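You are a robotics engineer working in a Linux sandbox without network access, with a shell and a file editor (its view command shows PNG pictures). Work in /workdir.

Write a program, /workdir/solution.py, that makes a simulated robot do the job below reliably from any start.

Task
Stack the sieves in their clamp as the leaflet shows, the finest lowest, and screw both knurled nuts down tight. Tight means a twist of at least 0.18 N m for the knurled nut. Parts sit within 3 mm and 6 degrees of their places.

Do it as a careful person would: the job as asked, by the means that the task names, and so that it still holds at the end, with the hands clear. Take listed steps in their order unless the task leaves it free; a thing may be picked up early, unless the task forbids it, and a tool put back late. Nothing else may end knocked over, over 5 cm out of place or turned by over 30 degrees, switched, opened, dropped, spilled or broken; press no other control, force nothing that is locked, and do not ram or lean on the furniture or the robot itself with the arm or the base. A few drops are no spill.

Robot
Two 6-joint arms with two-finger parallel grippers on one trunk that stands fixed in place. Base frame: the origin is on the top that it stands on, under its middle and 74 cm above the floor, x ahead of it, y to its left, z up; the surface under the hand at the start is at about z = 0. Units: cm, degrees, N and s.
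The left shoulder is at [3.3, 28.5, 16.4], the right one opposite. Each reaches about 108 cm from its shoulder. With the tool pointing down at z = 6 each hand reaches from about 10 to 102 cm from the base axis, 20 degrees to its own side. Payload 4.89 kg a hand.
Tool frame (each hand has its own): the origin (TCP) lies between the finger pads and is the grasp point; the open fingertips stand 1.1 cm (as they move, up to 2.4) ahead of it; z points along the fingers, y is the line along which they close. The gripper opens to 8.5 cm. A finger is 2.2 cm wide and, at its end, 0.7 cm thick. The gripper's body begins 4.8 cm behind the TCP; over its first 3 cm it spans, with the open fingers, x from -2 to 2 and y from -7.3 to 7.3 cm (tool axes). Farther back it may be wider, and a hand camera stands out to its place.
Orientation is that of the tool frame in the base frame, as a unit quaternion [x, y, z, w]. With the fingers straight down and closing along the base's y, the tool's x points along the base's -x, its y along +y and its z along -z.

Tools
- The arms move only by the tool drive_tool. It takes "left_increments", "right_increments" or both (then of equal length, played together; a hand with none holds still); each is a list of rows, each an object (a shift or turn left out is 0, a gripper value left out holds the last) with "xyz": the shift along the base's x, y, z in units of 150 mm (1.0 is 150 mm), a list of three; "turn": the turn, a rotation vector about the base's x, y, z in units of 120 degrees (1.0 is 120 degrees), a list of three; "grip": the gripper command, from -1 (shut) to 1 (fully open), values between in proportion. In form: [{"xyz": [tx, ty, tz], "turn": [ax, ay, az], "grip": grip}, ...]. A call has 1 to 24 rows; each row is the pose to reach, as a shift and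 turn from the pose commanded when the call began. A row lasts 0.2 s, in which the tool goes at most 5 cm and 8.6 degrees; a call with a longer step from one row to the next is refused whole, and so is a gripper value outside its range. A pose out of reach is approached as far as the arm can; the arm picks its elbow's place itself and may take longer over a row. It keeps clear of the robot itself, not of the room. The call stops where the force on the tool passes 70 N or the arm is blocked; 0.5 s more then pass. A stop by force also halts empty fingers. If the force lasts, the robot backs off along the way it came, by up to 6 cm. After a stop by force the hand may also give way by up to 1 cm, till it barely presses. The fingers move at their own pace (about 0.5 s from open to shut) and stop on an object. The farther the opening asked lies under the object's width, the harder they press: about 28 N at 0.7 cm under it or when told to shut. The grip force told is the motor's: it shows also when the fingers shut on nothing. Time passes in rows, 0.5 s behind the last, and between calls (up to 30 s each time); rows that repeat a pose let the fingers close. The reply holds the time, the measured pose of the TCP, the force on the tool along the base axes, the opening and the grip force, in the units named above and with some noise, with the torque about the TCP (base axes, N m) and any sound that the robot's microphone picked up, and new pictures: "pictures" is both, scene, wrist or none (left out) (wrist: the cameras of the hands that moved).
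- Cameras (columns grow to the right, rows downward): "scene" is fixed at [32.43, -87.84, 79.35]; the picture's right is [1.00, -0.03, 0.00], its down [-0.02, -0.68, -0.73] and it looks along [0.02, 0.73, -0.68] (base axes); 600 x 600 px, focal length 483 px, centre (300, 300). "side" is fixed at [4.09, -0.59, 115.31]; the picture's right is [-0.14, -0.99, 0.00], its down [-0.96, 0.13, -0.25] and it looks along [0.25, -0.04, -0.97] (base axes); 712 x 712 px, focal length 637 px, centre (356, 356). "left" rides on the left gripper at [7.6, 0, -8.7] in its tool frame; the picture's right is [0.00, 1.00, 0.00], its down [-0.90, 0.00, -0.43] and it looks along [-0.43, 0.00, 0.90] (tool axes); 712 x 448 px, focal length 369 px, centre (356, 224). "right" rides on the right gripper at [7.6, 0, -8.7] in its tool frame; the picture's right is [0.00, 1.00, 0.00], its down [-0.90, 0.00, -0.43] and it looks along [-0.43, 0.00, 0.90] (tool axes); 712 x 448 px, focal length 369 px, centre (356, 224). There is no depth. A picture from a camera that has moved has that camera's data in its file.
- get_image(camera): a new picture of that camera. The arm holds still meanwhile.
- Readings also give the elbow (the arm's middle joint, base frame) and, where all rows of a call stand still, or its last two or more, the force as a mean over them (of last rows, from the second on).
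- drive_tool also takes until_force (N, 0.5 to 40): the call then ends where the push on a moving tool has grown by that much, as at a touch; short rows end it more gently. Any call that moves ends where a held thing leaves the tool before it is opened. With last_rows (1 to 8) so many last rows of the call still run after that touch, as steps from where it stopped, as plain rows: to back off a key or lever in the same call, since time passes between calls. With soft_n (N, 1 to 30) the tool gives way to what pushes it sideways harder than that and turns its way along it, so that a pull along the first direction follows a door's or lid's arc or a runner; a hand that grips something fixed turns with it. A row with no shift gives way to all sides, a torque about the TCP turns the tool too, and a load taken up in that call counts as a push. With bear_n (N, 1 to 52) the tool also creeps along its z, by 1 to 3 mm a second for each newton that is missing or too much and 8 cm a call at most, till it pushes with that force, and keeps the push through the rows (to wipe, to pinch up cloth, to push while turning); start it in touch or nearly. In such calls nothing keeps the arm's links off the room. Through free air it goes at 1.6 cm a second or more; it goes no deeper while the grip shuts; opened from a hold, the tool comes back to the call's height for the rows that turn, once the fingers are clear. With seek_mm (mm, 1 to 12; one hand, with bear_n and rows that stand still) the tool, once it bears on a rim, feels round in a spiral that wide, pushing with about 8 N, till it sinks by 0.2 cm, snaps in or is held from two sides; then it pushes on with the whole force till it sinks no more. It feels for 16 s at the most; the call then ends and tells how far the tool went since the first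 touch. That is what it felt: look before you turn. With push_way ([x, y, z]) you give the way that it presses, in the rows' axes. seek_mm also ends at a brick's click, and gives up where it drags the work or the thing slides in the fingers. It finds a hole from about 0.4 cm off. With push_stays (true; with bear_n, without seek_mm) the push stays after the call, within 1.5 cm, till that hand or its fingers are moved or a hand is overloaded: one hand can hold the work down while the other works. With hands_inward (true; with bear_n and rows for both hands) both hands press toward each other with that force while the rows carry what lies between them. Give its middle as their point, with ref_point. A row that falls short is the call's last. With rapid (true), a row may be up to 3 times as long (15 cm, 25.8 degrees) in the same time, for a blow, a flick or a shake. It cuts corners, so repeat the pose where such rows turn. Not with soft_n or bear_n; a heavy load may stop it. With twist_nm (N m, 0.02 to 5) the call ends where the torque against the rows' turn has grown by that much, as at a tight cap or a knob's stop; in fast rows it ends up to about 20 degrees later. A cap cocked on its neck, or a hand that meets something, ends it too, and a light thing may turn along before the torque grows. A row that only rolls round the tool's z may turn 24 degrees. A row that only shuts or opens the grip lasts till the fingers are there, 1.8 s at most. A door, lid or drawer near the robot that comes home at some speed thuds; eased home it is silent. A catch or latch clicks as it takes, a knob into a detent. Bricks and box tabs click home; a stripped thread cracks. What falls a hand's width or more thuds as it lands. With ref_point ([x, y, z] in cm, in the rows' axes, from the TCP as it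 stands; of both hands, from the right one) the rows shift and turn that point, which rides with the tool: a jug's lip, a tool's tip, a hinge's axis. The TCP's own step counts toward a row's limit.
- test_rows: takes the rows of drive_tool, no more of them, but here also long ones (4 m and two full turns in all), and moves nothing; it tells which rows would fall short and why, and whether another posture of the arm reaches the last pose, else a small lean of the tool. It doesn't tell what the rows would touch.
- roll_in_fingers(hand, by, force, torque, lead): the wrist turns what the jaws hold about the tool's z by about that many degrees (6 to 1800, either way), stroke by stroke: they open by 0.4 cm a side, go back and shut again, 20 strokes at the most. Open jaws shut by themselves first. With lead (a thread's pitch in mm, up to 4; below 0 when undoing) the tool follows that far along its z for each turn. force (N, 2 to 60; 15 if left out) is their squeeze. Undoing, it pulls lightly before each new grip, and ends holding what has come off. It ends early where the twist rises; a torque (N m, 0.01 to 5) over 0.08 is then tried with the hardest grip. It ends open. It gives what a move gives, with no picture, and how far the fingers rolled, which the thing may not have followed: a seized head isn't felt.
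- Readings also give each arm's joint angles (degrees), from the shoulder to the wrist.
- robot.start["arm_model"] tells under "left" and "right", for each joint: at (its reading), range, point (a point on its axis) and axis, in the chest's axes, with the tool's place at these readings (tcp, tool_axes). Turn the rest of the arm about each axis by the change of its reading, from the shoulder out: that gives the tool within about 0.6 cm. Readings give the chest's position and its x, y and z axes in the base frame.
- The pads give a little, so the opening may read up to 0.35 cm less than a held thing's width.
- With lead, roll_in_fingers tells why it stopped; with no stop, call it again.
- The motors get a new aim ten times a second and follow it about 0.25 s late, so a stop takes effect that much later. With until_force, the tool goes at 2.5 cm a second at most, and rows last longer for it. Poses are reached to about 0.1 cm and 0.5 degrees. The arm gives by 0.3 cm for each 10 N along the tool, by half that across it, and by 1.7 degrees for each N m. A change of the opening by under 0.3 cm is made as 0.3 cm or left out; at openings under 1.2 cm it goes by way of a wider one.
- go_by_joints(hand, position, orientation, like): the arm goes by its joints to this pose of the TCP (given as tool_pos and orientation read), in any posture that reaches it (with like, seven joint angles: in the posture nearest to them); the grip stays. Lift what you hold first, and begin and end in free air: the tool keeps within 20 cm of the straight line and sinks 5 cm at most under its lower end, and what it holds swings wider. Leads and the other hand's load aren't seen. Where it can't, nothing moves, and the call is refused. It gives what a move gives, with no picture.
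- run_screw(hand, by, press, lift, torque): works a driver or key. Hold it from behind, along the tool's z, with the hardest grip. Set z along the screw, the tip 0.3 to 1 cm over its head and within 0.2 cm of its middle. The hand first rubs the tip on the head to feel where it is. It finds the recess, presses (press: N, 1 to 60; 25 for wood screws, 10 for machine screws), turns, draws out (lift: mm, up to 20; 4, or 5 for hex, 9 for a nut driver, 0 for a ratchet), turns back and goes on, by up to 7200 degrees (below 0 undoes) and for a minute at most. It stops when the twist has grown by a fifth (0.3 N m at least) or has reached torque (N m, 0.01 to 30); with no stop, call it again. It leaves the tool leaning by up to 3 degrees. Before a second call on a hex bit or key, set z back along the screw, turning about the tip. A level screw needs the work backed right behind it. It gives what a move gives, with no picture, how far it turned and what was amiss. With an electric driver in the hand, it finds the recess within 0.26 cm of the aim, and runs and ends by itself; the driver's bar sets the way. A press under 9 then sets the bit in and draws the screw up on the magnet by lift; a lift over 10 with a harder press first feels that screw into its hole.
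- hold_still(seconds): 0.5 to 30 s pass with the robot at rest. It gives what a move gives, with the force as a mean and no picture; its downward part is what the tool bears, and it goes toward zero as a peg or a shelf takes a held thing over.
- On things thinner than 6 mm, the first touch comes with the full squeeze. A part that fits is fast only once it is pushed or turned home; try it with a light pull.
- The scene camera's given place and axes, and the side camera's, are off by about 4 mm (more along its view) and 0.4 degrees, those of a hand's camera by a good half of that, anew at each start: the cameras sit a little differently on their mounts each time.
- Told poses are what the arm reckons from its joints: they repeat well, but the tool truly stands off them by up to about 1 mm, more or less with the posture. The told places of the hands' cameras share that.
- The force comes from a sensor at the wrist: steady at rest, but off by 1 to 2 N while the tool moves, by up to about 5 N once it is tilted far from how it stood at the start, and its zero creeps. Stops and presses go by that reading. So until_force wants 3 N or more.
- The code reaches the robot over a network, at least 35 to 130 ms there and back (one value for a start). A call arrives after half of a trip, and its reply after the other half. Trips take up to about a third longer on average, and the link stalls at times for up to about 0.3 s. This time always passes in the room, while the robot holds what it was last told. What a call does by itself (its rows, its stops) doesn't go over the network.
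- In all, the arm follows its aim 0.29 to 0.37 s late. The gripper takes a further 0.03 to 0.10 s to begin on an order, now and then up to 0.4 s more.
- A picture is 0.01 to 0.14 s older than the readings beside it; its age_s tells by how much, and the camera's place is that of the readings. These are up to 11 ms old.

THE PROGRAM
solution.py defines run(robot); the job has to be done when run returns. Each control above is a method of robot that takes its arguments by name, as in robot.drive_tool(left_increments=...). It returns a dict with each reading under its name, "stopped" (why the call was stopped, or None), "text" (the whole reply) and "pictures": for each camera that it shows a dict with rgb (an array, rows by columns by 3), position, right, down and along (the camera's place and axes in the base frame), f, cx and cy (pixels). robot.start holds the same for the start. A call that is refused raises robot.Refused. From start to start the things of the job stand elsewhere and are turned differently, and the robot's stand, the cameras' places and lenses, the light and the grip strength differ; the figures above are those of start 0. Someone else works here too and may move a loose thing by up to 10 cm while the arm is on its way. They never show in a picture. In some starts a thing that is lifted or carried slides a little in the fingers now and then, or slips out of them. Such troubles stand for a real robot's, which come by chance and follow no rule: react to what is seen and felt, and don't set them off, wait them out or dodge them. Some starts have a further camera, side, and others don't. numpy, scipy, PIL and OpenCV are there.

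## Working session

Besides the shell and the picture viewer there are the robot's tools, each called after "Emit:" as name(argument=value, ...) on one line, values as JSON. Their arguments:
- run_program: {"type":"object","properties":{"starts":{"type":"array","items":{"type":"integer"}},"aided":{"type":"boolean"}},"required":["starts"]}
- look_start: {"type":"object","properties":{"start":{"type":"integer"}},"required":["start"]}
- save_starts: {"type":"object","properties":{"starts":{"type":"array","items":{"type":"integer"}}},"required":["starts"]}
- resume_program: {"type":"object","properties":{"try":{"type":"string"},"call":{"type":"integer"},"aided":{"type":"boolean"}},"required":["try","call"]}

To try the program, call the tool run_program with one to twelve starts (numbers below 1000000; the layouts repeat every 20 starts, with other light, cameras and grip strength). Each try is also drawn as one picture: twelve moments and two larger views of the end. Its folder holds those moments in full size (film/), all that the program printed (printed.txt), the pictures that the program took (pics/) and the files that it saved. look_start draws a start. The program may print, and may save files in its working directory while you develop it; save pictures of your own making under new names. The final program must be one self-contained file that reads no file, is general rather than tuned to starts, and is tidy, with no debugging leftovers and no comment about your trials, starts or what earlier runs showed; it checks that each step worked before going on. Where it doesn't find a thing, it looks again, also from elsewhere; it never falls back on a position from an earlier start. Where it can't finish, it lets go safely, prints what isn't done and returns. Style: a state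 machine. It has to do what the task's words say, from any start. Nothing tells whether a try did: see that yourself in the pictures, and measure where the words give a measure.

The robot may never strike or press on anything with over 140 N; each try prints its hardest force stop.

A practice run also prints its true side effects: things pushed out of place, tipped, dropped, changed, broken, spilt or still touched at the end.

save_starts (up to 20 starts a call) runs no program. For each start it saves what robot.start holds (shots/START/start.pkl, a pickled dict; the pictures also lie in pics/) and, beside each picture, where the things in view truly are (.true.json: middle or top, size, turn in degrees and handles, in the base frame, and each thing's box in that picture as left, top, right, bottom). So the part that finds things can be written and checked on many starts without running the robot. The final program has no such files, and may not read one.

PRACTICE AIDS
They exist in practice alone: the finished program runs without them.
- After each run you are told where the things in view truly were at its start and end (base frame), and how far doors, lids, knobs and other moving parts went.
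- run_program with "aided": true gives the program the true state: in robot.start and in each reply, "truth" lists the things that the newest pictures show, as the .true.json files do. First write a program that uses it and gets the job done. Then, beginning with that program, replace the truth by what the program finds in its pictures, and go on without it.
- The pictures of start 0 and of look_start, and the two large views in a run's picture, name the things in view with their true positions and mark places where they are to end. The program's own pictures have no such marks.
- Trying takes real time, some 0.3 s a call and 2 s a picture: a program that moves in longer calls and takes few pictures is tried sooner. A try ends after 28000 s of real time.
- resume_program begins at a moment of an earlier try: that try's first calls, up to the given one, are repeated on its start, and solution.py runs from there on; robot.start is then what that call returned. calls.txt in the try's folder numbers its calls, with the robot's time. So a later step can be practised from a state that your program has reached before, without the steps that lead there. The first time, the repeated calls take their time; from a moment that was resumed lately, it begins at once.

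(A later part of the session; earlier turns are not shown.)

```bash
cd /workdir && cp -r src src_v5b && for f in src/*.py; do echo "=== $f"; grep -n "^def \|^class \|^    def " $f; done
```

```text
=== src/a_head.py
24:class Shape:
56:class Setback(Exception):
60:class Bump(Setback):
64:class Shortfall(Setback):
68:class Stuck(Exception):
72:def wrap(angle, period=360.0):
76:def unit(angle):
82:def bearing(v):
86:def norm(v):
90:def dot(a, b):
94:def at_height(point, z):
=== src/b_kin.py
11:def pose(point, heading, tilt=0.0):
15:def raised(p, dz):
19:def backed(p, distance=6.0):
23:def tool_axes(p):
30:def tip_lead(opening):
36:def hand_balls(opening):
50:def arm_chain(side, poses):
76:    def balls(parts):
82:def carried(balls, poses):
88:def ball_gap(a, b):
92:def prism(centre, top, radius=0.0, half=(0.0, 0.0), angle=0.0, bottom=-1.0):
97:def prism_corners(prism):
105:def prism_gap(balls, prisms):
114:def arm_foot(side):
125:def clearance(side, poses, tool, prisms, other_arm, margin):
144:def sampled(way, stride=4.5, turn=7.5):
=== src/c_see.py
8:class Camera:
20:class View:
23:    def __init__(self, picture, camera, tcp, tool, opening):
29:    def project(self, points):
33:    def on_level(self, pixels, z):
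39:    def open_to_view(self):
52:    def table_colour(self):
62:    def balanced(self):
70:    def chroma(self):
76:    def tint(self):
80:    def hiding(self, *bodies):
89:    def slopes(self):
94:    def edge_strength(self, pixels, normals, inside):
101:def sample(image, pixels):
107:def edges(points, tangents, inside):
113:def line(a, b, count, inside=ANY):
117:def arc(radius, z, eye=None, near=True, inside=ANY, centre=(0, 0), count=48, hollow=False):
125:def flanks(radius, low, high, eye, count, inside=ANY, centre=(0, 0)):
136:def can(radius, low, high, eye, inside=ANY, centre=(0, 0), count=48):
141:def posed(shape, origin, axes=np.eye(3)):
143:    def outline(eye):
150:def rectangle(half, z, count):
157:class Fit:
165:    def angle(self):
169:    def lean(self):
173:def level_axes(angle):
177:def leaned(axes, about_x, about_y):
181:def projected(view, outline, origin, axes):
189:def best_shift(view, shape, origin, axes, shifts, turns=(0.0,), mask=None):
205:def refine(view, shape, origin, axes, spread, reaches=(4, 3, 2, 1.5), mask=None):
234:def fit_place(view, outline, guess, reach, step, reaches, mask):
240:def fit_height(view, outline, guess, axes):
253:def fingers_outline(eye):
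260:def fitted_camera(picture, table):
270:def grid(reach, step):
277:def sieve_outline(eye):
282:def sieve_rim_outline(eye):
289:def pan_outline(eye):
297:def pan_rim_outline(eye):
302:def lid_outline(eye):
306:def washer_outline(eye):
311:def nut_outline(eye):
316:def bar_outline(eye):
323:def edgewise_outline(eye):
332:def tumbled_outline(walls, eye):
343:def depth_below(shape, up):
348:def resting(shape, spot, up):
353:def ring_outline(eye):
358:def stud_outline(eye, x):
363:def tip_outline(eye):
368:def clamp_outline(eye, stack_top=0.0, barred=False):
381:def tipped(lean):
387:def fallen_posts(heights):
393:def fallen_outline(eye):
395:    def own(eye):
=== src/d_find.py
17:def layer(view, name):
31:class Plan:
34:    def __init__(self, view, low, high):
41:    def mean(self, name, z, inner, outer):
54:    def likeness(self, kind):
77:    def peaks(self, score, least, apart, count):
85:    def seeds(self, kind, count):
89:    def heaps(self, kind):
96:def strip_seeds(view, strips, count):
109:def fit_on_table(view, shape, origin, angle, reach, turns=(0.0,)):
114:def sightings(view, plan, kind):
137:def surroundings(view, middle, radius):
142:def overlap(view, kind, fit, stuff):
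144:    def hull(radius, *heights):
155:def posture_fits(view, kind, spot, stuff):
174:def posture(views, kind, spot):
176:    def merit(view, fit):
180:    def agreed(fit, order, reaches):
186:    def nudged(fit, view, about_x, about_y):
201:def label_bearing(view, origin, axes):
210:    def mean(first, last):
221:def leaflet_prisms(views):
=== src/e_arm.py
9:class Link:
12:    def __init__(self, robot):
15:    def call(self, name, **arguments):
25:class Arm:
26:    def __init__(self, link, side):
32:    def reading(self, name):
35:    def frame(self):
38:    def pose(self):
43:    def tool(self):
48:    def body(self, at=None):
56:    def rows(self, poses, opening=None):
66:    def reaches(self, way, opening=None):
71:    def play(self, poses, opening=None, pictures="none", **options):
81:    def follow(self, way, opening=None, look=False):
95:    def rise(self, z, **options):
104:    def feel(self, way, stride, force=4.0):
108:    def bear(self, force):
112:    def wipe(self, shift, force):
116:    def stay(self, look, **row):
120:    def look(self):
123:    def grip(self, opening, look=False):
126:    def let_go(self):
130:    def holds(self):
133:    def view(self, reply):
136:    def routes(self, goal, prisms, tool):
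163:def grip_value(opening):
167:def near_heading(p, other):
172:def unwound(way):
=== src/f_scene.py
11:def part_balls(kind, origin, axes):
18:def part_corners(kind, origin, axes):
27:class Part:
39:    def shape(self):
43:    def on_edge(self):
47:    def middle(self):
51:    def spread(self):
55:    def lay(self, fit):
65:    def pitch(self, heading):
69:    def axes(self, heading):
73:    def lies_in(self, view):
78:    def headings(self):
84:    def prism(self):
90:    def balls(self):
93:    def likely_angle(self):
100:    def covers(self, point):
105:class Hold:
114:    def tilt(self):
117:    def frame(self, tcp, tool):
120:    def measure(self, view):
142:    def read_label(self, view, doubt):
148:    def hand_pose(self, origin, heading):
154:    def table_pose(self, spot, heading):
160:    def balls(self):
163:    def corners(self, view):
167:def things_in(view, kinds, low, high):
176:def without_rivals(parts):
185:class Scene:
186:    def __init__(self):
194:    def to_do(self):
197:    def missing(self):
202:    def tumbled(self):
205:    def free_places(self, kind):
209:    def seat(self, kind, x, z=None):
212:    def front(self):
216:    def stack_top(self):
220:    def barred(self):
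225:    def fixtures(self, arm):
228:    def posts(self):
232:    def head(self, bottom):
237:    def standing(self):
242:    def lying(self):
248:    def on_table(self, without=None):
251:    def for_travel(self, arm):
261:    def in_the_way(self):
267:    def believable(self, part):
273:    def take_stock(self, sighted):
291:    def update(self, view, centre, reach):
315:    def unexplained(self, view, kind):
323:    def strays(self, view, kind):
329:    def shows_bar(self, view, bar):
337:    def refit_clamp(self, view, load=None):
358:    def rim(self, view, load):
366:    def stud_tip(self, view, x, load):
371:    def part_at_seat(self, view, kind, x):
383:    def is_home(self, fit, kind, x):
=== src/g_plan.py
13:class Move:
26:def pick_poses(part, headings, tilt):
39:def hold_from(part, pick):
44:def eyes(poses):
48:class Planner:
49:    def __init__(self, scene):
54:    def parked(self, arm):
60:    def room(self, arm, poses, tool, prisms, margin=GRASP_MARGIN):
70:    def table_cost(self, arm, part, poses, opening=None):
78:    def clamp_cost(self, arm, hold, x, headings):
89:    def roll_cost(arm, poses):
92:    def pick_cost(self, arm, part, poses):
101:    def place_headings(self, kind):
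104:    def direct(self, arm, part, x):
118:    def awkward(self, arm, part, tilt):
129:    def strokes(self, part):
143:    def nudge(self, arm, part, tilt, tips, way, cost):
153:    def options(self, arms):
170:    def next_move(self, arms):
175:    def spot(self, arm):
200:    def lookouts(self, arms, spot):
212:    def swing(self, arms):
=== src/h_job.py
11:class Job:
14:    def __init__(self, robot):
23:    def run(self):
44:    def free_way(self, arm, goal, opening=None, onward=()):
48:    def travel(self, arm, goal, opening=None, look=False, onward=()):
60:    def park(self, arm):
65:    def overview(self, side, x, y):
76:    def close_views(self, spot):
88:    def wake(self):
93:    def survey(self):
116:    def search(self):
125:    def seek(self, part):
136:    def shows_round(self, view, part, tried):
147:    def approach(self):
159:    def hover(self):
176:    def grasp(self):
200:    def grasp_tumbled(self):
212:    def nudge(self):
227:    def check_hold(self, view):
234:    def set_aside(self):
252:    def over_seat(self, z):
256:    def askew(self):
263:    def settle_heading(self):
269:    def carry(self):
283:    def underside(self):
290:    def sink(self, aim, end, stride, force=4.0):
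295:    def probe(self, aim, start, end, stride):
302:    def find_way_in(self, aims, end, inside, stride):
309:    def stack(self):
329:    def stud_tip(self, x, offsets):
347:    def fit_bar(self):
359:    def fit_on_stud(self):
369:    def slide_down(self, aim):
377:    def screw(self):
396:    def release(self):
401:    def inspect(self):
419:    def recover(self):
439:    def raise_clamp(self):
457:    def revisit(self):
465:    def regrasp(self):
483:    def finish(self):
488:    def give_up(self):
496:def run(robot):
```

```bash
cd /workdir && cat src/a_head.py src/b_kin.py src/e_arm.py
```

```text
"""Stack the sieves in their clamp, fit bar and washers, and screw both nuts down tight.

Units are cm, degrees and N in the robot's base frame. A hand pose is
[x, y, z, heading, tilt]: the fingers always close along a level line, the heading
is the way the hand camera faces, and a positive tilt leans the fingertips that way.
"""
import itertools
from contextlib import suppress
from dataclasses import dataclass, field, replace
from functools import cached_property, partial

import cv2
import numpy as np
from scipy.spatial.transform import Rotation

# ---------------------------------------------------------------- the kit

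SIEVES = ("purple", "blue", "teal", "green", "yellow", "orange", "red")  # finest first
STACK = ("pan",) + SIEVES + ("lid",)
STEPS = STACK + ("bar", "washer", "washer", "nut", "nut")


@dataclass(frozen=True)
class Shape:
    radius: float  # what it takes up on the table
    height: float
    width: float  # between the pads
    waist: float  # height over its underside of the middle of what the pads bear on
    pinch: float  # and of the fingertips
    opening: float  # of the fingers as they come and go
    walls: tuple = ()  # of a round part: cylinders as radius, from and to; a hollow runs downward


BORE, SPIGOT, LID_TOP, KNOB = 2.5, 0.65, 1.07, 1.18
BAR_HALF, HOLE, COLLAR = 8.5, 0.45, 0.6
CUP = Shape(2.79, 2.6, 5.6, 1.8, 1.0, 7.0, ((2.45, 0, SPIGOT), (2.79, SPIGOT, 2.6), (BORE, 2.6, 0.71)))
SHAPES = {
    **{name: CUP for name in ("pan",) + SIEVES},
    "lid": Shape(2.73, 2.4, 2.4, 1.85, 1.3, 4.2, ((2.45, 0, SPIGOT), (2.79, SPIGOT, LID_TOP), (KNOB, LID_TOP, 2.4))),
    "bar": Shape(1.3, 1.4, 2.6, 0.85, 0.3, 4.4),
    "washer": Shape(1.09, 1.0, 2.2, 0.62, 0.25, 3.8, ((1.09, 0, 1.0), (HOLE, 1.0, 0))),
    "nut": Shape(1.45, 1.6, 2.9, 0.98, 0.35, 4.5, ((0.9, 0, COLLAR), (1.45, COLLAR, 1.6), (HOLE, 1.6, 0))),
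}
TUMBLED = {**SHAPES, "lid": replace(SHAPES["lid"], width=CUP.width, waist=0.86, opening=CUP.opening),  # taken by its rim
           "bar": replace(SHAPES["bar"], radius=0.7, height=2.6)}  # on its edge
BASE_HALF, BASE_TOP, RING, RING_TOP, FLOOR = (9.47, 4.98), 1.8, 3.06, 2.6, 1.9
SPAN, POST, SHOULDER, STUD, STUD_TOP = 7.0, 0.74, 20.4, 0.375, 23.8
LYING = 101.8  # the lean of a fallen clamp, which rests on an edge of its base and the tips of its studs
PITCH = 2.0  # of the stack
THREAD = 1.25  # mm a turn
TWISTS = (0.28, 0.25, 0.22)  # N m; the task asks for 0.18, and a weak grip may not pass the first on

UP = np.array([0.0, 0.0, 1.0])


class Setback(Exception):
    """A step did not work out; it may be tried again."""


class Bump(Setback):
    """An arm ran into something."""


class Shortfall(Setback):
    """An arm did not get as far as it was told."""


class Stuck(Exception):
    """The job cannot go on."""


def wrap(angle, period=360.0):
    return (angle + period / 2) % period - period / 2


def unit(angle):
    """Level unit vector(s) at a bearing."""
    a = np.radians(angle)
    return np.stack([np.cos(a), np.sin(a), np.zeros_like(a)], -1)


def bearing(v):
    return np.degrees(np.arctan2(v[..., 1], v[..., 0]))


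def norm(v):
    return np.linalg.norm(v, axis=-1)


def dot(a, b):
    return (a * b).sum(-1)


def at_height(point, z):
    return np.array([point[0], point[1], z], float)


# ---------------------------------------------------------------- the robot's shape

MIRROR = {"right": 1.0, "left": -1.0}
ROOT = np.array([6.0, -42.0, 16.4])  # of the right arm; the left one mirrors it
UPPER_ARM, FOREARM, WRIST_SIDE, WRIST_AHEAD, HAND_LENGTH = 42.5, 39.2, 13.4, 10.0, 24.2
JOINT_LOW = np.array([-165.0, -90.0, 15.0, -60.0, 25.0, -168.0])
JOINT_HIGH = np.array([165.0, 105.0, 156.0, 265.0, 155.0, 168.0])
OPEN = 8.5


def pose(point, heading, tilt=0.0):
    return np.array([*point, heading, tilt], float)


def raised(p, dz):
    return p + np.array([0, 0, dz, 0, 0])


def backed(p, distance=6.0):
    return pose(p[:3] - distance * tool_axes(p)[:, 2], *p[3:])


def tool_axes(p):
    """Rotation matrix (or matrices) of hand poses."""
    ahead, side = unit(p[..., 3]), unit(p[..., 3] + 90)
    t = np.radians(p[..., 4])[..., None]
    return np.stack([-ahead * np.cos(t) - UP * np.sin(t), side, ahead * np.sin(t) - UP * np.cos(t)], -1)


def tip_lead(opening):
    """How far the fingertips stand ahead of the TCP."""
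    sine = 0.643 - (OPEN - opening) / 11.4
    return 1.1 + 5.7 * (np.sqrt(1 - sine**2) - 0.766)


def hand_balls(opening):
    """The hand as balls (x, y, z, radius) in the tool frame."""
    dy, dz = (opening - OPEN) / 2, tip_lead(opening) - 1.1
    finger = [(0.7, 4.65, 0.7, 0.42, 1), (0.65, 4.7, -0.3, 0.52, 1), (0.55, 4.9, -1.5, 0.75, 1),
              (0.5, 5.3, -2.9, 1.1, 1), (0.5, 6.7, -4.0, 0.9, 1), (0.4, 6.6, -6.2, 0.95, 0.6),
              (0.5, 6.2, -8.5, 1.0, 0.3), (1.1, 3.6, -5.0, 1.0, 0.7)]
    balls = [(sx * x, sy * (y + dy * share), z + dz * share, r)
             for x, y, z, r, share in finger for sx in (1, -1) for sy in (1, -1)]
    balls += [(0, 1.8, -7.0, 2.2), (0, -1.8, -7.0, 2.2), (8.1, 0, -9.8, 3.1), (5.0, 0, -11.5, 1.9)]
    balls += [(-4.4, y, z, 1.4) for y in (0.8, -0.8) for z in (-9.0, -10.3, -11.6)]  # a box opposite the camera
    balls += [(0, 0, z, 4.2) for z in (-10.5, -14, -17.5, -21, -24.2, -27)]
    return np.array(balls)


def arm_chain(side, poses):
    """Inverse kinematics, elbow up: joint angles, the balls of the inner arm and of the outer arm."""
    flip = np.array([1.0, MIRROR[side], 1.0])
    axes = tool_axes(poses)
    x_axis, z_axis = axes[..., 0] * flip, axes[..., 2] * flip
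    wrist = poses[:, :3] * flip - HAND_LENGTH * z_axis - ROOT
    with np.errstate(invalid="ignore"):
        pan = bearing(wrist) - np.degrees(np.arcsin(WRIST_SIDE / norm(wrist[:, :2])))
        out, inward = unit(pan), unit(pan + 90)
        dip = np.arctan2(-dot(z_axis, out), -z_axis[:, 2])
        ahead = out * np.cos(dip)[:, None] - UP * np.sin(dip)[:, None]
        knuckle = wrist - WRIST_AHEAD * ahead
        r, h = dot(knuckle, out), knuckle[:, 2]
        bend = np.arccos((r**2 + h**2 - UPPER_ARM**2 - FOREARM**2) / (2 * UPPER_ARM * FOREARM))
    lean = np.arctan2(r, h) - np.arctan2(FOREARM * np.sin(bend), UPPER_ARM + FOREARM * np.cos(bend))
    roll = np.arctan2(dot(np.cross(-ahead, x_axis), z_axis), dot(-ahead, x_axis))
    joints = np.column_stack([pan, np.degrees(np.column_stack(
        [lean, bend, lean + bend - dip, np.arccos(dot(z_axis, inward)), roll]))])
    elbow = UPPER_ARM * (out * np.sin(lean)[:, None] + UP * np.cos(lean)[:, None])
    fore_end = knuckle - 12.7 * inward
    inner = [(inward * d, 6.3) for d in (0, 5, 10, 15.8)]
    inner += [(13.8 * inward + elbow * s, 5.5) for s in np.linspace(0.15, 1, 7)]
    outer = [(elbow + inward * d, 6.0) for d in (1, 8, 14)]
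    outer += [(elbow + (fore_end - elbow) * s, 5.9) for s in np.linspace(0.14, 1.04, 8)]
    outer += [(knuckle - inward * d, 4.2) for d in (14.5, 9, 4.5, 0)] + [(wrist - 5 * ahead, 4.1)]

    def balls(parts):
        return np.stack([np.column_stack([(c + ROOT) * flip, np.full(len(c), r)]) for c, r in parts], 1)

    return joints, balls(inner), balls(outer)


def carried(balls, poses):
    """Balls of the tool frame at each of the poses."""
    centres = poses[:, None, :3] + np.einsum("nij,kj->nki", tool_axes(poses), balls[:, :3])
    return np.concatenate([centres, np.broadcast_to(balls[:, 3:], centres.shape[:2] + (1,))], -1)


def ball_gap(a, b):
    return (norm(a[:, :, None, :3] - b[:, None, :, :3]) - a[:, :, None, 3] - b[:, None, :, 3]).min((1, 2))


def prism(centre, top, radius=0.0, half=(0.0, 0.0), angle=0.0, bottom=-1.0):
    """An upright obstacle whose ground plan is a rounded rectangle."""
    return [centre[0], centre[1], np.cos(np.radians(angle)), np.sin(np.radians(angle)), *half, radius, bottom, top]


def prism_corners(prism):
    """Points a little outside a prism."""
    x, y, c, s, hx, hy, radius, bottom, top = prism
    ring = unit(np.arange(10.0, 360, 20))
    plan = ((radius + 0.2) * ring + np.sign(ring) * [hx, hy, 0]) @ [[c, s, 0], [-s, c, 0], UP] + [x, y, 0]
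    return np.vstack([plan + max(bottom, 0) * UP, plan + top * UP])


def prism_gap(balls, prisms):
    x, y, c, s, hx, hy, radius, bottom, top = np.array(prisms, float).T
    dx, dy, z = balls[..., 0, None] - x, balls[..., 1, None] - y, balls[..., 2, None]
    level = np.hypot(np.maximum(abs(dx * c + dy * s) - hx, 0), np.maximum(abs(dy * c - dx * s) - hy, 0)) - radius
    upright = np.maximum(bottom - z, z - top)
    gap = np.hypot(np.maximum(level, 0), np.maximum(upright, 0)) + np.minimum(np.maximum(level, upright), 0)
    return (gap - balls[..., 3, None]).min((-1, -2))


def arm_foot(side):
    centre = ROOT * [1, MIRROR[side], 1]
    return [prism(centre, 24, 6.2), prism(centre, 2.5, 7.7)]


FAR_AWAY = [prism((1000, 0), 0)]
WALL = [prism((86, 0), 200, half=(10, 200))]  # behind the table
CAMERA_STAND = [prism((0, 0), 8, 5.2), prism((-2, 0), 12, half=(10, 3), bottom=7),
                prism((-3, 0), 40, 1.8, (3, 0)), prism((-12, 0), 120, 2.0, (7, 0), bottom=40)]


def clearance(side, poses, tool, prisms, other_arm, margin):
    """The room to spare round the arm at each pose; far below zero where the pose is out of reach."""
    joints, inner, outer = arm_chain(side, poses)
    hand, wrist = carried(tool, poses), outer[:, -5:]
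    gap = np.minimum.reduce([
        prism_gap(hand, prisms) - margin,
        prism_gap(outer, prisms) - margin - 0.6,
        prism_gap(inner, prisms) - 0.9,
        prism_gap(hand, arm_foot(side)) - 2.9,
        prism_gap(wrist, arm_foot(side)) - 1.6,
        prism_gap(outer, arm_foot(side)),
        ball_gap(np.concatenate([hand, wrist], 1), inner) - 2.0,
        ball_gap(hand[:, tool[:, 2] > -13], outer[:, :-2]),
        ball_gap(np.concatenate([hand[:, tool[:, 3] > 2], outer], 1), other_arm[None]) - 3.5,
        (hand[..., 2] - hand[..., 3]).min(1) + 1.5,
    ])
    return np.where(((joints > JOINT_LOW) & (joints < JOINT_HIGH)).all(1), gap, -99.0)


def sampled(way, stride=4.5, turn=7.5):
    """The poses along straight legs through the waypoints, the first left out."""
    poses = []
    for a, b in zip(way, way[1:]):
        n = int(np.ceil(max(norm(b[:3] - a[:3]) / stride, norm(b[3:] - a[3:]) / turn, 1e-6)))
        poses += [a + (b - a) * (i + 1) / n for i in range(n)]
    return np.array(poses)


# ---------------------------------------------------------------- moving one arm

ROWS = 22
TRAVEL_MARGIN, END_MARGINS = 1.5, (0.7, 0.1)
TRAVEL_HEIGHTS = (14.0, 30.0, 36.0)
HUBS = ((42.0, -26.0), (38.0, -45.0), (44.0, -8.0))  # of the right arm


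class Link:
    """The robot and its latest readings."""

    def __init__(self, robot):
        self.robot, self.readings = robot, robot.start

    def call(self, name, **arguments):
        try:
            reply = getattr(self.robot, name)(**arguments)
        except self.robot.Refused as why:
            raise Setback(f"{name} was refused: {why}") from None
        if "time_s" in reply:
            self.readings = reply
        return reply


class Arm:
    def __init__(self, link, side):
        self.link, self.side = link, side
        self.other = None
        self.load = None
        self.camera = NOMINAL

    def reading(self, name):
        return self.link.readings[f"{self.side}_{name}"]

    def frame(self):
        return np.array(self.reading("tool_pos")), Rotation.from_quat(self.reading("orientation")).as_matrix()

    def pose(self):
        point, axes = self.frame()
        heading = bearing(axes[:, 1]) - 90
        return pose(point, heading, np.degrees(np.arctan2(dot(axes[:, 2], unit(heading)), -axes[2, 2])))

    def tool(self):
        """The hand and its load as balls."""
        balls = hand_balls(np.clip(self.reading("grip_width"), 0, OPEN))
        return balls if self.load is None else np.vstack([balls, self.load.balls()])

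    def body(self, at=None):
        """The whole arm as balls in the base frame."""
        at = (self.pose() if at is None else at)[None]
        _, inner, outer = arm_chain(self.side, at)
        tool = self.tool()
        balls = np.concatenate([inner, outer, carried(tool[tool[:, 3] > 0.8], at)], 1)[0]
        return balls[np.isfinite(balls).all(1)]

    def rows(self, poses, opening=None):
        point, axes = self.frame()
        grip = {} if opening is None else {"grip": grip_value(opening)}
        turns = Rotation.from_matrix(tool_axes(poses) @ axes.T).as_rotvec(degrees=True)
        for before, turn in zip(turns, turns[1:]):
            if norm(turn - before) > 180:
                turn *= 1 - 360 / norm(turn)
        return {f"{self.side}_increments": [{"xyz": ((p[:3] - point) / 15).tolist(), "turn": (turn / 120).tolist(), **grip}
                                            for p, turn in zip(poses, turns)]}

    def reaches(self, way, opening=None):
        """Whether the robot itself expects to get through these waypoints."""
        poses = sampled(unwound([self.pose(), *way]), 30, 60)
        return "fall short" not in self.link.call("test_rows", **self.rows(poses, opening))["text"]

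    def play(self, poses, opening=None, pictures="none", **options):
        """Drive through the poses, a row each, until a call is stopped."""
        chunks = np.array_split(poses, -(-len(poses) // ROWS))
        for chunk in chunks:
            reply = self.link.call("drive_tool", **self.rows(chunk, opening), **options,
                                   pictures=pictures if chunk is chunks[-1] else "none")
            if reply["stopped"]:
                break
        return reply

    def follow(self, way, opening=None, look=False):
        """Go through free air along the waypoints; with look, return the view from the last one."""
        for waypoints in (way, way[-1:]):
            way = unwound([self.pose(), *waypoints])
            poses = [p for a, b in zip(way, way[1:]) for p in (*sampled([a, b]), b)]
            reply = self.play(np.array(poses + poses[-1:] * look), opening, "wrist" if look else "none")
            if reply["stopped"]:
                trouble = Setback if "held thing" in reply["stopped"] else Bump
                raise trouble(f"the {self.side} arm was {reply['stopped']}")
            miss = near_heading(self.pose(), way[-1]) - way[-1]
            if norm(miss[:3]) < 0.5 and norm(miss[3:]) < 2.5:
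                return self.view(reply) if look else None
        raise Shortfall(f"the {self.side} hand fell short of its pose")

    def rise(self, z, **options):
        """Go straight up to a height; a leaning hand goes only as high as the arm can take it."""
        here = self.pose()
        poses = sampled([here, raised(here, max(z - here[2], 0))], 2.0)
        if abs(here[4]) > 5:
            free = clearance(self.side, raised(poses, 1.0), self.tool(), WALL, self.other.body(), 0) > -2
            poses = [here, *poses[np.cumprod(free) > 0]]
        return self.follow(poses[-1:], **options)

    def feel(self, way, stride, force=4.0):
        """Creep along the waypoints till the hand touches something; returns whether it did."""
        return bool(self.play(sampled(unwound([self.pose(), *way]), stride, 3.0), until_force=force)["stopped"])

    def bear(self, force):
        """Press down for a while, giving way to all sides."""
        self.link.call("drive_tool", **{f"{self.side}_increments": [{"xyz": [0, 0, 0]}] * ROWS}, bear_n=force, soft_n=1.0)

    def wipe(self, shift, force):
        """Press down and move sideways."""
        self.play(sampled([self.pose(), self.pose() + shift], 0.5), bear_n=force, push_way=[0, 0, -1], soft_n=2.5 * force)

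    def stay(self, look, **row):
        reply = self.link.call("drive_tool", **{f"{self.side}_increments": [row] * 2}, pictures="wrist" if look else "none")
        return self.view(reply) if look else None

    def look(self):
        return self.stay(True, xyz=[0, 0, 0])

    def grip(self, opening, look=False):
        return self.stay(look, grip=grip_value(opening))

    def let_go(self):
        self.grip(self.load.part.shape.opening)
        self.load = None

    def holds(self):
        return self.load is not None and abs(self.reading("grip_width") - self.load.part.shape.width + 0.08) < 0.4

    def view(self, reply):
        return View(reply["pictures"][self.side], self.camera, *self.frame(), self.reading("grip_width"))

    def routes(self, goal, prisms, tool):
        """The free ways to a pose out of a few plain ones: first those with more room at their ends, and the shorter."""
        start, other = self.pose(), self.other.body()
        ways = []
        for turn in (0, -360, 360):
            end = near_heading(goal, start) + [0, 0, 0, turn, 0]
            if abs(end[3] - start[3]) > 350:
                continue
            ways.append([start, end])
            for height in (max(start[2], end[2]), *TRAVEL_HEIGHTS):
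                up, over = (raised(p, max(height - p[2], 0)) for p in (start, end))
                hubs = [[pose((x, y * MIRROR[self.side], max(up[2], over[2])), start[3] + share * (end[3] - start[3]))]
                        for (x, y), share in itertools.product(HUBS, (0.5, 0, 1))]
                outward = [[up]] + [[start, pose(up[:3], up[3])]] * int(abs(start[4]) > 5)
                inward = [[over, end]] + [[pose(over[:3], over[3]), end]] * int(abs(end[4]) > 5)
                ways += [a + b + c for a, b, c in itertools.product(outward, [[]] + hubs, inward)]
        ways.sort(key=lambda way: len(sampled([start] + way)))
        for end_margin, way in itertools.product(END_MARGINS, ways):
            poses = sampled(way, 2.5, 5.0)
            near_end = np.minimum(*(norm(poses[:, :2] - p[:2]) for p in (start, goal))) < 3
            margin = np.where(near_end, end_margin, TRAVEL_MARGIN)
            rising = clearance(self.side, sampled([start, way[0]]), tool, FAR_AWAY, other, 0) > -2
            if rising.all() and (clearance(self.side, poses, tool, prisms, other, margin) > -0.1).all():
                legs = [(a, b) for a, b in zip([start] + way, way) if norm(b - a) > 1e-6]
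                yield [p for a, b in legs for p in [(a + b) / 2] * int(abs(b[3] - a[3]) > 170) + [b]] or [way[-1]]


def grip_value(opening):
    return float(np.clip(2 * opening / OPEN - 1, -1, 1))


def near_heading(p, other):
    """The same pose, its heading within half a turn of the other's."""
    return pose(p[:3], other[3] + wrap(p[3] - other[3]), p[4])


def unwound(way):
    """The waypoints, each reached from the one before by the shorter turn."""
    return list(itertools.accumulate(way, lambda before, p: near_heading(p, before)))
```

```bash
cd /workdir && cat src/g_plan.py
```

```text
# ---------------------------------------------------------------- choosing a move

HOVER = 5.0  # over the grasp
ENTRY = 26.6  # a part's underside as it passes over the studs
GRASP_MARGIN = 0.35
POST_OPENING = 4.0
NUDGE, MOST_NUDGES = 6.0, 4
OPEN_TABLE = (38, -22)  # of the right arm
PARKING = ((46, -55), (52, -52), (54, -46), (54, -40))  # of the right arm; the later ones swing its shoulder less


@dataclass
class Move:
    """One arm takes a part, to a place in the clamp or, without one, to a better spot on the table."""
    arm: Arm
    part: Part
    pick: np.ndarray
    place: float = None
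    heading: float = None
    cost: float = 0.0
    stroke: np.ndarray = None  # how the shut fingers move, if they only nudge the part
    taken: bool = False  # the part is off the table and not yet known to be in its place
    fitted: bool = False  # the hand has felt it go home


def pick_poses(part, headings, tilt):
    """The hand's poses for a grasp; the pads take a tumbled part by its middle, as far as what it lies on lets them."""
    shape, lean = part.shape, np.sin(np.radians(tilt))
    tips = part.origin + 0.9 * lean * unit(headings) + (shape.pinch + 0.85 * abs(lean)) * UP
    poses = np.column_stack([tips, headings, np.full(len(headings), float(tilt))])
    along = tool_axes(poses)[..., 2]
    if part.tumbled:
        poses[:, :3] = part.origin + shape.waist * part.up + 0.7 * along
        poses[:, 2] = np.maximum(poses[:, 2], part.origin[2] - depth_below(shape, part.up) + 0.3 + 1.1 * abs(lean))
    poses[:, :3] -= tip_lead(shape.width) * along
    return poses


def hold_from(part, pick):
    tool, angle = tool_axes(pick), part.angle
    return Hold(part, (part.origin - pick[:3]) @ tool, tool.T @ part.axes(pick[3]), None if angle is None else angle - pick[3])


def eyes(poses):
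    return poses[..., :3] + tool_axes(poses) @ NOMINAL.place


class Planner:
    def __init__(self, scene):
        self.scene = scene
        self.ruled_out = []  # pairs of arm and pose to which there was no way
        self.blocked = []  # and those on the way to which it ran into something

    def parked(self, arm):
        """The first parking place in which the arm is well clear of the clamp."""
        poses = np.array([pose((x, y * MIRROR[arm.side], 37), 0) for x, y in PARKING])
        room = prism_gap(arm_chain(arm.side, poses)[1], self.scene.for_travel(arm))
        return poses[np.minimum(room, 1.5).argmax()]

    def room(self, arm, poses, tool, prisms, margin=GRASP_MARGIN):
        """The room to spare at each pose; a little more where the hand already is, so that a plan does not waver."""
        def like(p, axes):
            return (norm((poses - p)[:, :axes]) < 1.5) & (abs(wrap(poses[:, 3] - p[3])) < 18) & (abs(poses[:, 4] - p[4]) < 5)

        room = clearance(arm.side, poses, tool, prisms, arm.other.body(self.parked(arm.other)), margin) + 0.15 * like(arm.pose(), 2)
        for p in (p for who, p in self.ruled_out + self.blocked if who is arm):
            room[like(p, 3)] = -1
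        return room

    def table_cost(self, arm, part, poses, opening=None):
        """The cost of going down to each pose on the table and up again; infinite where there is no room."""
        scene, hand = self.scene, hand_balls(part.shape.opening if opening is None else opening)
        prisms = scene.fixtures(arm) + scene.on_table(part)
        room = np.minimum(self.room(arm, poses, hand, prisms), self.room(arm, raised(poses, 2.5), hand, prisms))
        above = self.room(arm, raised(poses, HOVER), hand, scene.for_travel(arm), 0.3)
        return np.where(np.minimum(room, above) > 0, 1.5 - np.minimum(room, 1.5), np.inf) + self.roll_cost(arm, poses)

    def clamp_cost(self, arm, hold, x, headings):
        """The cost of setting a held part in its place with each heading."""
        scene, kind = self.scene, hold.part.kind
        poses = np.array([hold.hand_pose(scene.seat(kind, x), heading) for heading in headings])
        prisms = scene.fixtures(arm) + (scene.posts() if kind in STACK else [])
        room = np.minimum.reduce([self.room(arm, raised(poses, dz), hand_balls(SHAPES[kind].opening), prisms)
                                  for dz in np.linspace(0, ENTRY - SEATS[kind], 3)])
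        cost = np.where(room > 0, 2 * (1.3 - np.minimum(room, 1.3)), np.inf)
        return cost + self.roll_cost(arm, poses) * (8 if kind == "nut" else 1)

    @staticmethod
    def roll_cost(arm, poses):
        return np.nan_to_num(arm_chain(arm.side, poses)[0][:, 5] / 180) ** 2

    def pick_cost(self, arm, part, poses):
        here = arm.pose()
        cost = self.table_cost(arm, part, poses) + norm(poses[:, :2] - self.parked(arm)[:2]) / 40
        cost += abs(wrap(poses[:, 3] - here[3])) / (60 if norm(here[:2] - part.origin[:2]) < 4 else 400)
        if part.kind in SIEVES:
            askew = abs(wrap(poses[:, 3] + 180 - part.likely_angle()))
            cost += np.clip(askew - 50, 0, 30) / (4 if part.angle is None else 40)
        return cost

    def place_headings(self, kind):
        return self.scene.clamp.angle + (np.array([0.0, 180]) if kind == "bar" else COMPASS)

    def direct(self, arm, part, x):
        """The best way for an arm to take a part straight to a place in the clamp."""
        headings = self.place_headings(part.kind)
        if part.kind in SIEVES:
            grips = headings + part.likely_angle() - self.scene.front()
        else:
            grips = headings - headings[0] + (part.angle or 0.0)
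        picks = pick_poses(part, grips, 0)
        cost = self.pick_cost(arm, part, picks)[:, None] + self.clamp_cost(arm, hold_from(part, picks[0]), x, headings)
        if part.kind in SIEVES:
            cost[~np.eye(len(cost), dtype=bool)] = np.inf
        i, j = np.unravel_index(cost.argmin(), cost.shape)
        return Move(arm, part, picks[i], x, headings[j], cost[i, j] + norm(self.scene.seat("bar", x)[:2] - self.parked(arm)[:2]) / 40)

    def awkward(self, arm, part, tilt):
        """The best way for an arm to pick a part up at all, so that it can be set down about level."""
        picks = pick_poses(part, part.headings(), tilt)
        level = wrap(tilt + part.pitch(picks[:, 3]))
        cost = self.table_cost(arm, part, picks) + abs(tilt) / 25 + norm(picks[:, :2] - self.parked(arm)[:2]) / 40
        cost += abs(level - np.clip(level, -55, 35)) / 8
        here = arm.pose()
        if norm(here[:2] - part.origin[:2]) < 4:
            cost += (abs(wrap(picks[:, 3] - here[3])) + abs(tilt - here[4])) / 40
        return Move(arm, part, picks[cost.argmin()], cost=cost.min())

    def strokes(self, part):
        """Starts, ways and costs for shut fingertips: they push a part over that is on edge, and draw another by its top."""
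        scene, turns = self.scene, np.array([90.0, -90] + [0, 180] * (part.kind != "bar"))
        ways = unit(part.headings()[0] + turns if part.on_edge else COMPASS)
        balls = part.balls() + np.linspace(0, np.pad(NUDGE * ways, ((0, 0), (0, 1))), 5)[:, :, None]
        room = np.minimum(prism_gap(balls, WALL + scene.leaflet + arm_foot("left") + arm_foot("right") + scene.on_table(part)), 3)
        costs = norm((part.origin + NUDGE * ways)[:, :2] - (OPEN_TABLE[0], 0)) / 8 - room.sum(0) / 2 + ways @ part.up
        costs += sum(5 * (ways @ tried > 0.8) for tried in part.nudges)
        if part.on_edge:
            behind, top = part.spread + 1.7, part.middle + SHAPES[part.kind].radius / 2 * UP
            return [(top - behind * way, (behind + 1.8) * way, cost) for way, cost in zip(ways, costs)]
        way = ways[costs.argmin()]
        return [(part.middle + share * part.shape.radius * way, NUDGE * way, 4 * share) for share in (0, 0.4)]

    def nudge(self, arm, part, tilt, tips, way, cost):
        """The best way for an arm to make such a stroke."""
        scene, stroke = self.scene, pose(way, 0)
        starts = np.array([backed(pose(tips, heading, tilt), tip_lead(0)) for heading in COMPASS])
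        cost += abs(tilt) / 25 + norm(tips[:2] - self.parked(arm)[:2]) / 40
        cost += self.table_cost(arm, None if part.on_edge else part, starts, 0.0)
        for share in np.linspace(0.25, 1, 4):
            cost[self.room(arm, starts + share * stroke, hand_balls(0), scene.fixtures(arm) + scene.on_table(part)) < 0] = np.inf
        return Move(arm, part, starts[cost.argmin()], cost=cost.min(), stroke=stroke)

    def options(self, arms):
        """Groups of moves, the most useful first: to the clamp, to a better spot, with a neighbour out of the way, and by a nudge."""
        def lifts(parts):
            return [self.awkward(arm, part, tilt) for arm in arms for part in parts for tilt in TILTS
                    if not (part.kind == "bar" and part.on_edge)]

        scene, kind = self.scene, self.scene.to_do()[0]
        parts = scene.in_the_way()
        if not parts:
            parts = [part for part in scene.loose if part.kind == kind]
            yield [self.direct(arm, part, x) for arm in arms for part in parts if not part.tumbled for x in scene.free_places(kind)]
        yield lifts(parts)
        yield lifts([other for other in scene.loose if not other.set_aside
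                     and any(other is not part and prism_gap(other.balls(), [part.prism()]) < 3 for part in parts)])
        yield [self.nudge(arm, part, tilt, *stroke) for part in parts if len(part.nudges) < MOST_NUDGES
               for stroke in self.strokes(part) for arm in arms for tilt in TILTS]

    def next_move(self, arms):
        """The best move for the next step; None where no such part is known within reach."""
        possible = ([move for move in moves if np.isfinite(move.cost)] for moves in self.options(arms))
        return min(next(filter(None, possible), []), key=lambda move: move.cost, default=None)

    def spot(self, arm):
        """A spot in the open for the held part, and a heading that turns it as it is wanted in the clamp."""
        scene, hold = self.scene, arm.load
        part = hold.part
        spots = np.array([(x, y, 0.0) for x in np.arange(26, 49, 2) for y in np.arange(-48, 49, 2)])
        size = BAR_HALF if part.kind == "bar" else part.shape.radius
        balls = np.pad(spots + UP / 2, ((0, 0), (0, 1)), constant_values=size)[:, None]
        free = np.minimum(prism_gap(balls, scene.on_table(part) + scene.standing() + scene.leaflet), prism_gap(balls, scene.posts()) + size - 9)
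        home = (OPEN_TABLE[0], OPEN_TABLE[1] * MIRROR[arm.side] * (part.set_aside % 2 == 0))
        order = np.argsort(norm(spots[:, :2] - home) / 8 - np.minimum(free, 3.5))
        headings = arm.pose()[3] + COMPASS
        wanted = scene.clamp.angle if part.kind == "bar" else scene.front()
        hidden = part.kind in SIEVES and hold.angle is None and not part.tumbled  # then the label faces away from the camera
        angle = 0.0 if hidden else hold.angle
        for origin in spots[order][free[order] > 0.8][:12]:
            poses = np.array([hold.table_pose(origin, heading) for heading in headings])
            cost = self.table_cost(arm, part, poses)
            if angle is None:
                cost += abs(wrap(headings - headings[0])) / 60
            else:
                cost += abs(wrap(headings + angle - wanted, 180 if part.kind == "bar" else 360)) / 60
            if np.isfinite(cost.min()):
                return origin, headings[cost.argmin()]
        raise Setback("no free spot is left on the table")

    def lookouts(self, arms, spot):
        """Arms and their poses from which a spot shows close by and past the clamp, the handiest first."""
        scene, lookouts = self.scene, []
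        for arm, tilt in itertools.product(arms, (0, 25, -25)):
            poses = np.array([backed(pose(spot, heading, tilt), 11) for heading in COMPASS[::4]])
            sight = np.linspace(spot, eyes(poses), 12, axis=1)[:, 3:]
            free = prism_gap(np.pad(sight, ((0, 0), (0, 0), (0, 1)), constant_values=1.5), scene.standing()) > 0
            free &= self.room(arm, poses, hand_balls(OPEN), scene.for_travel(arm), 1.0) > 0
            cost = self.roll_cost(arm, poses) + abs(tilt) / 25 + norm(spot[:2] - self.parked(arm)[:2]) / 10
            lookouts += [(c, arm, p) for c, p in zip(cost[free], poses[free])]
        return [(arm, p) for _, arm, p in sorted(lookouts, key=lambda lookout: lookout[0])]

    def swing(self, arms):
        """An arm, and its poses as it raises a fallen clamp by one post, as one would a ladder."""
        scene, clamp, ways = self.scene, self.scene.clamp, []
        leans = np.concatenate([np.linspace(LYING, 90, 4), np.linspace(86, 0, 22)])
        for arm, x, z, tilt in itertools.product(arms, (SPAN, -SPAN), (15, 13, 11), (50, 40, 60)):
            poses = np.array([pose(clamp.origin + clamp.axes @ (origin + axes @ [x, 0, z]), clamp.angle + 90, tilt - lean)
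                              for lean, (origin, axes) in zip(leans, map(tipped, leans))])
            poses[:, :3] -= tool_axes(poses)[..., 2]
            prisms = scene.fixtures(arm) + [part.prism() for part in scene.loose]
            room = self.room(arm, np.vstack([raised(poses[0], HOVER), poses, backed(poses[-1])]), hand_balls(POST_OPENING), prisms)
            ways.append((min(room.min(), 1.5) + z / 20 - abs(tilt - 50) / 100 if room.min() > 0 else -np.inf, arm, poses))
        merit, arm, poses = max(ways, key=lambda way: way[0])
        if merit == -np.inf:
            raise Stuck("the clamp lies on its side, out of the hands' reach")
        return arm, poses
```

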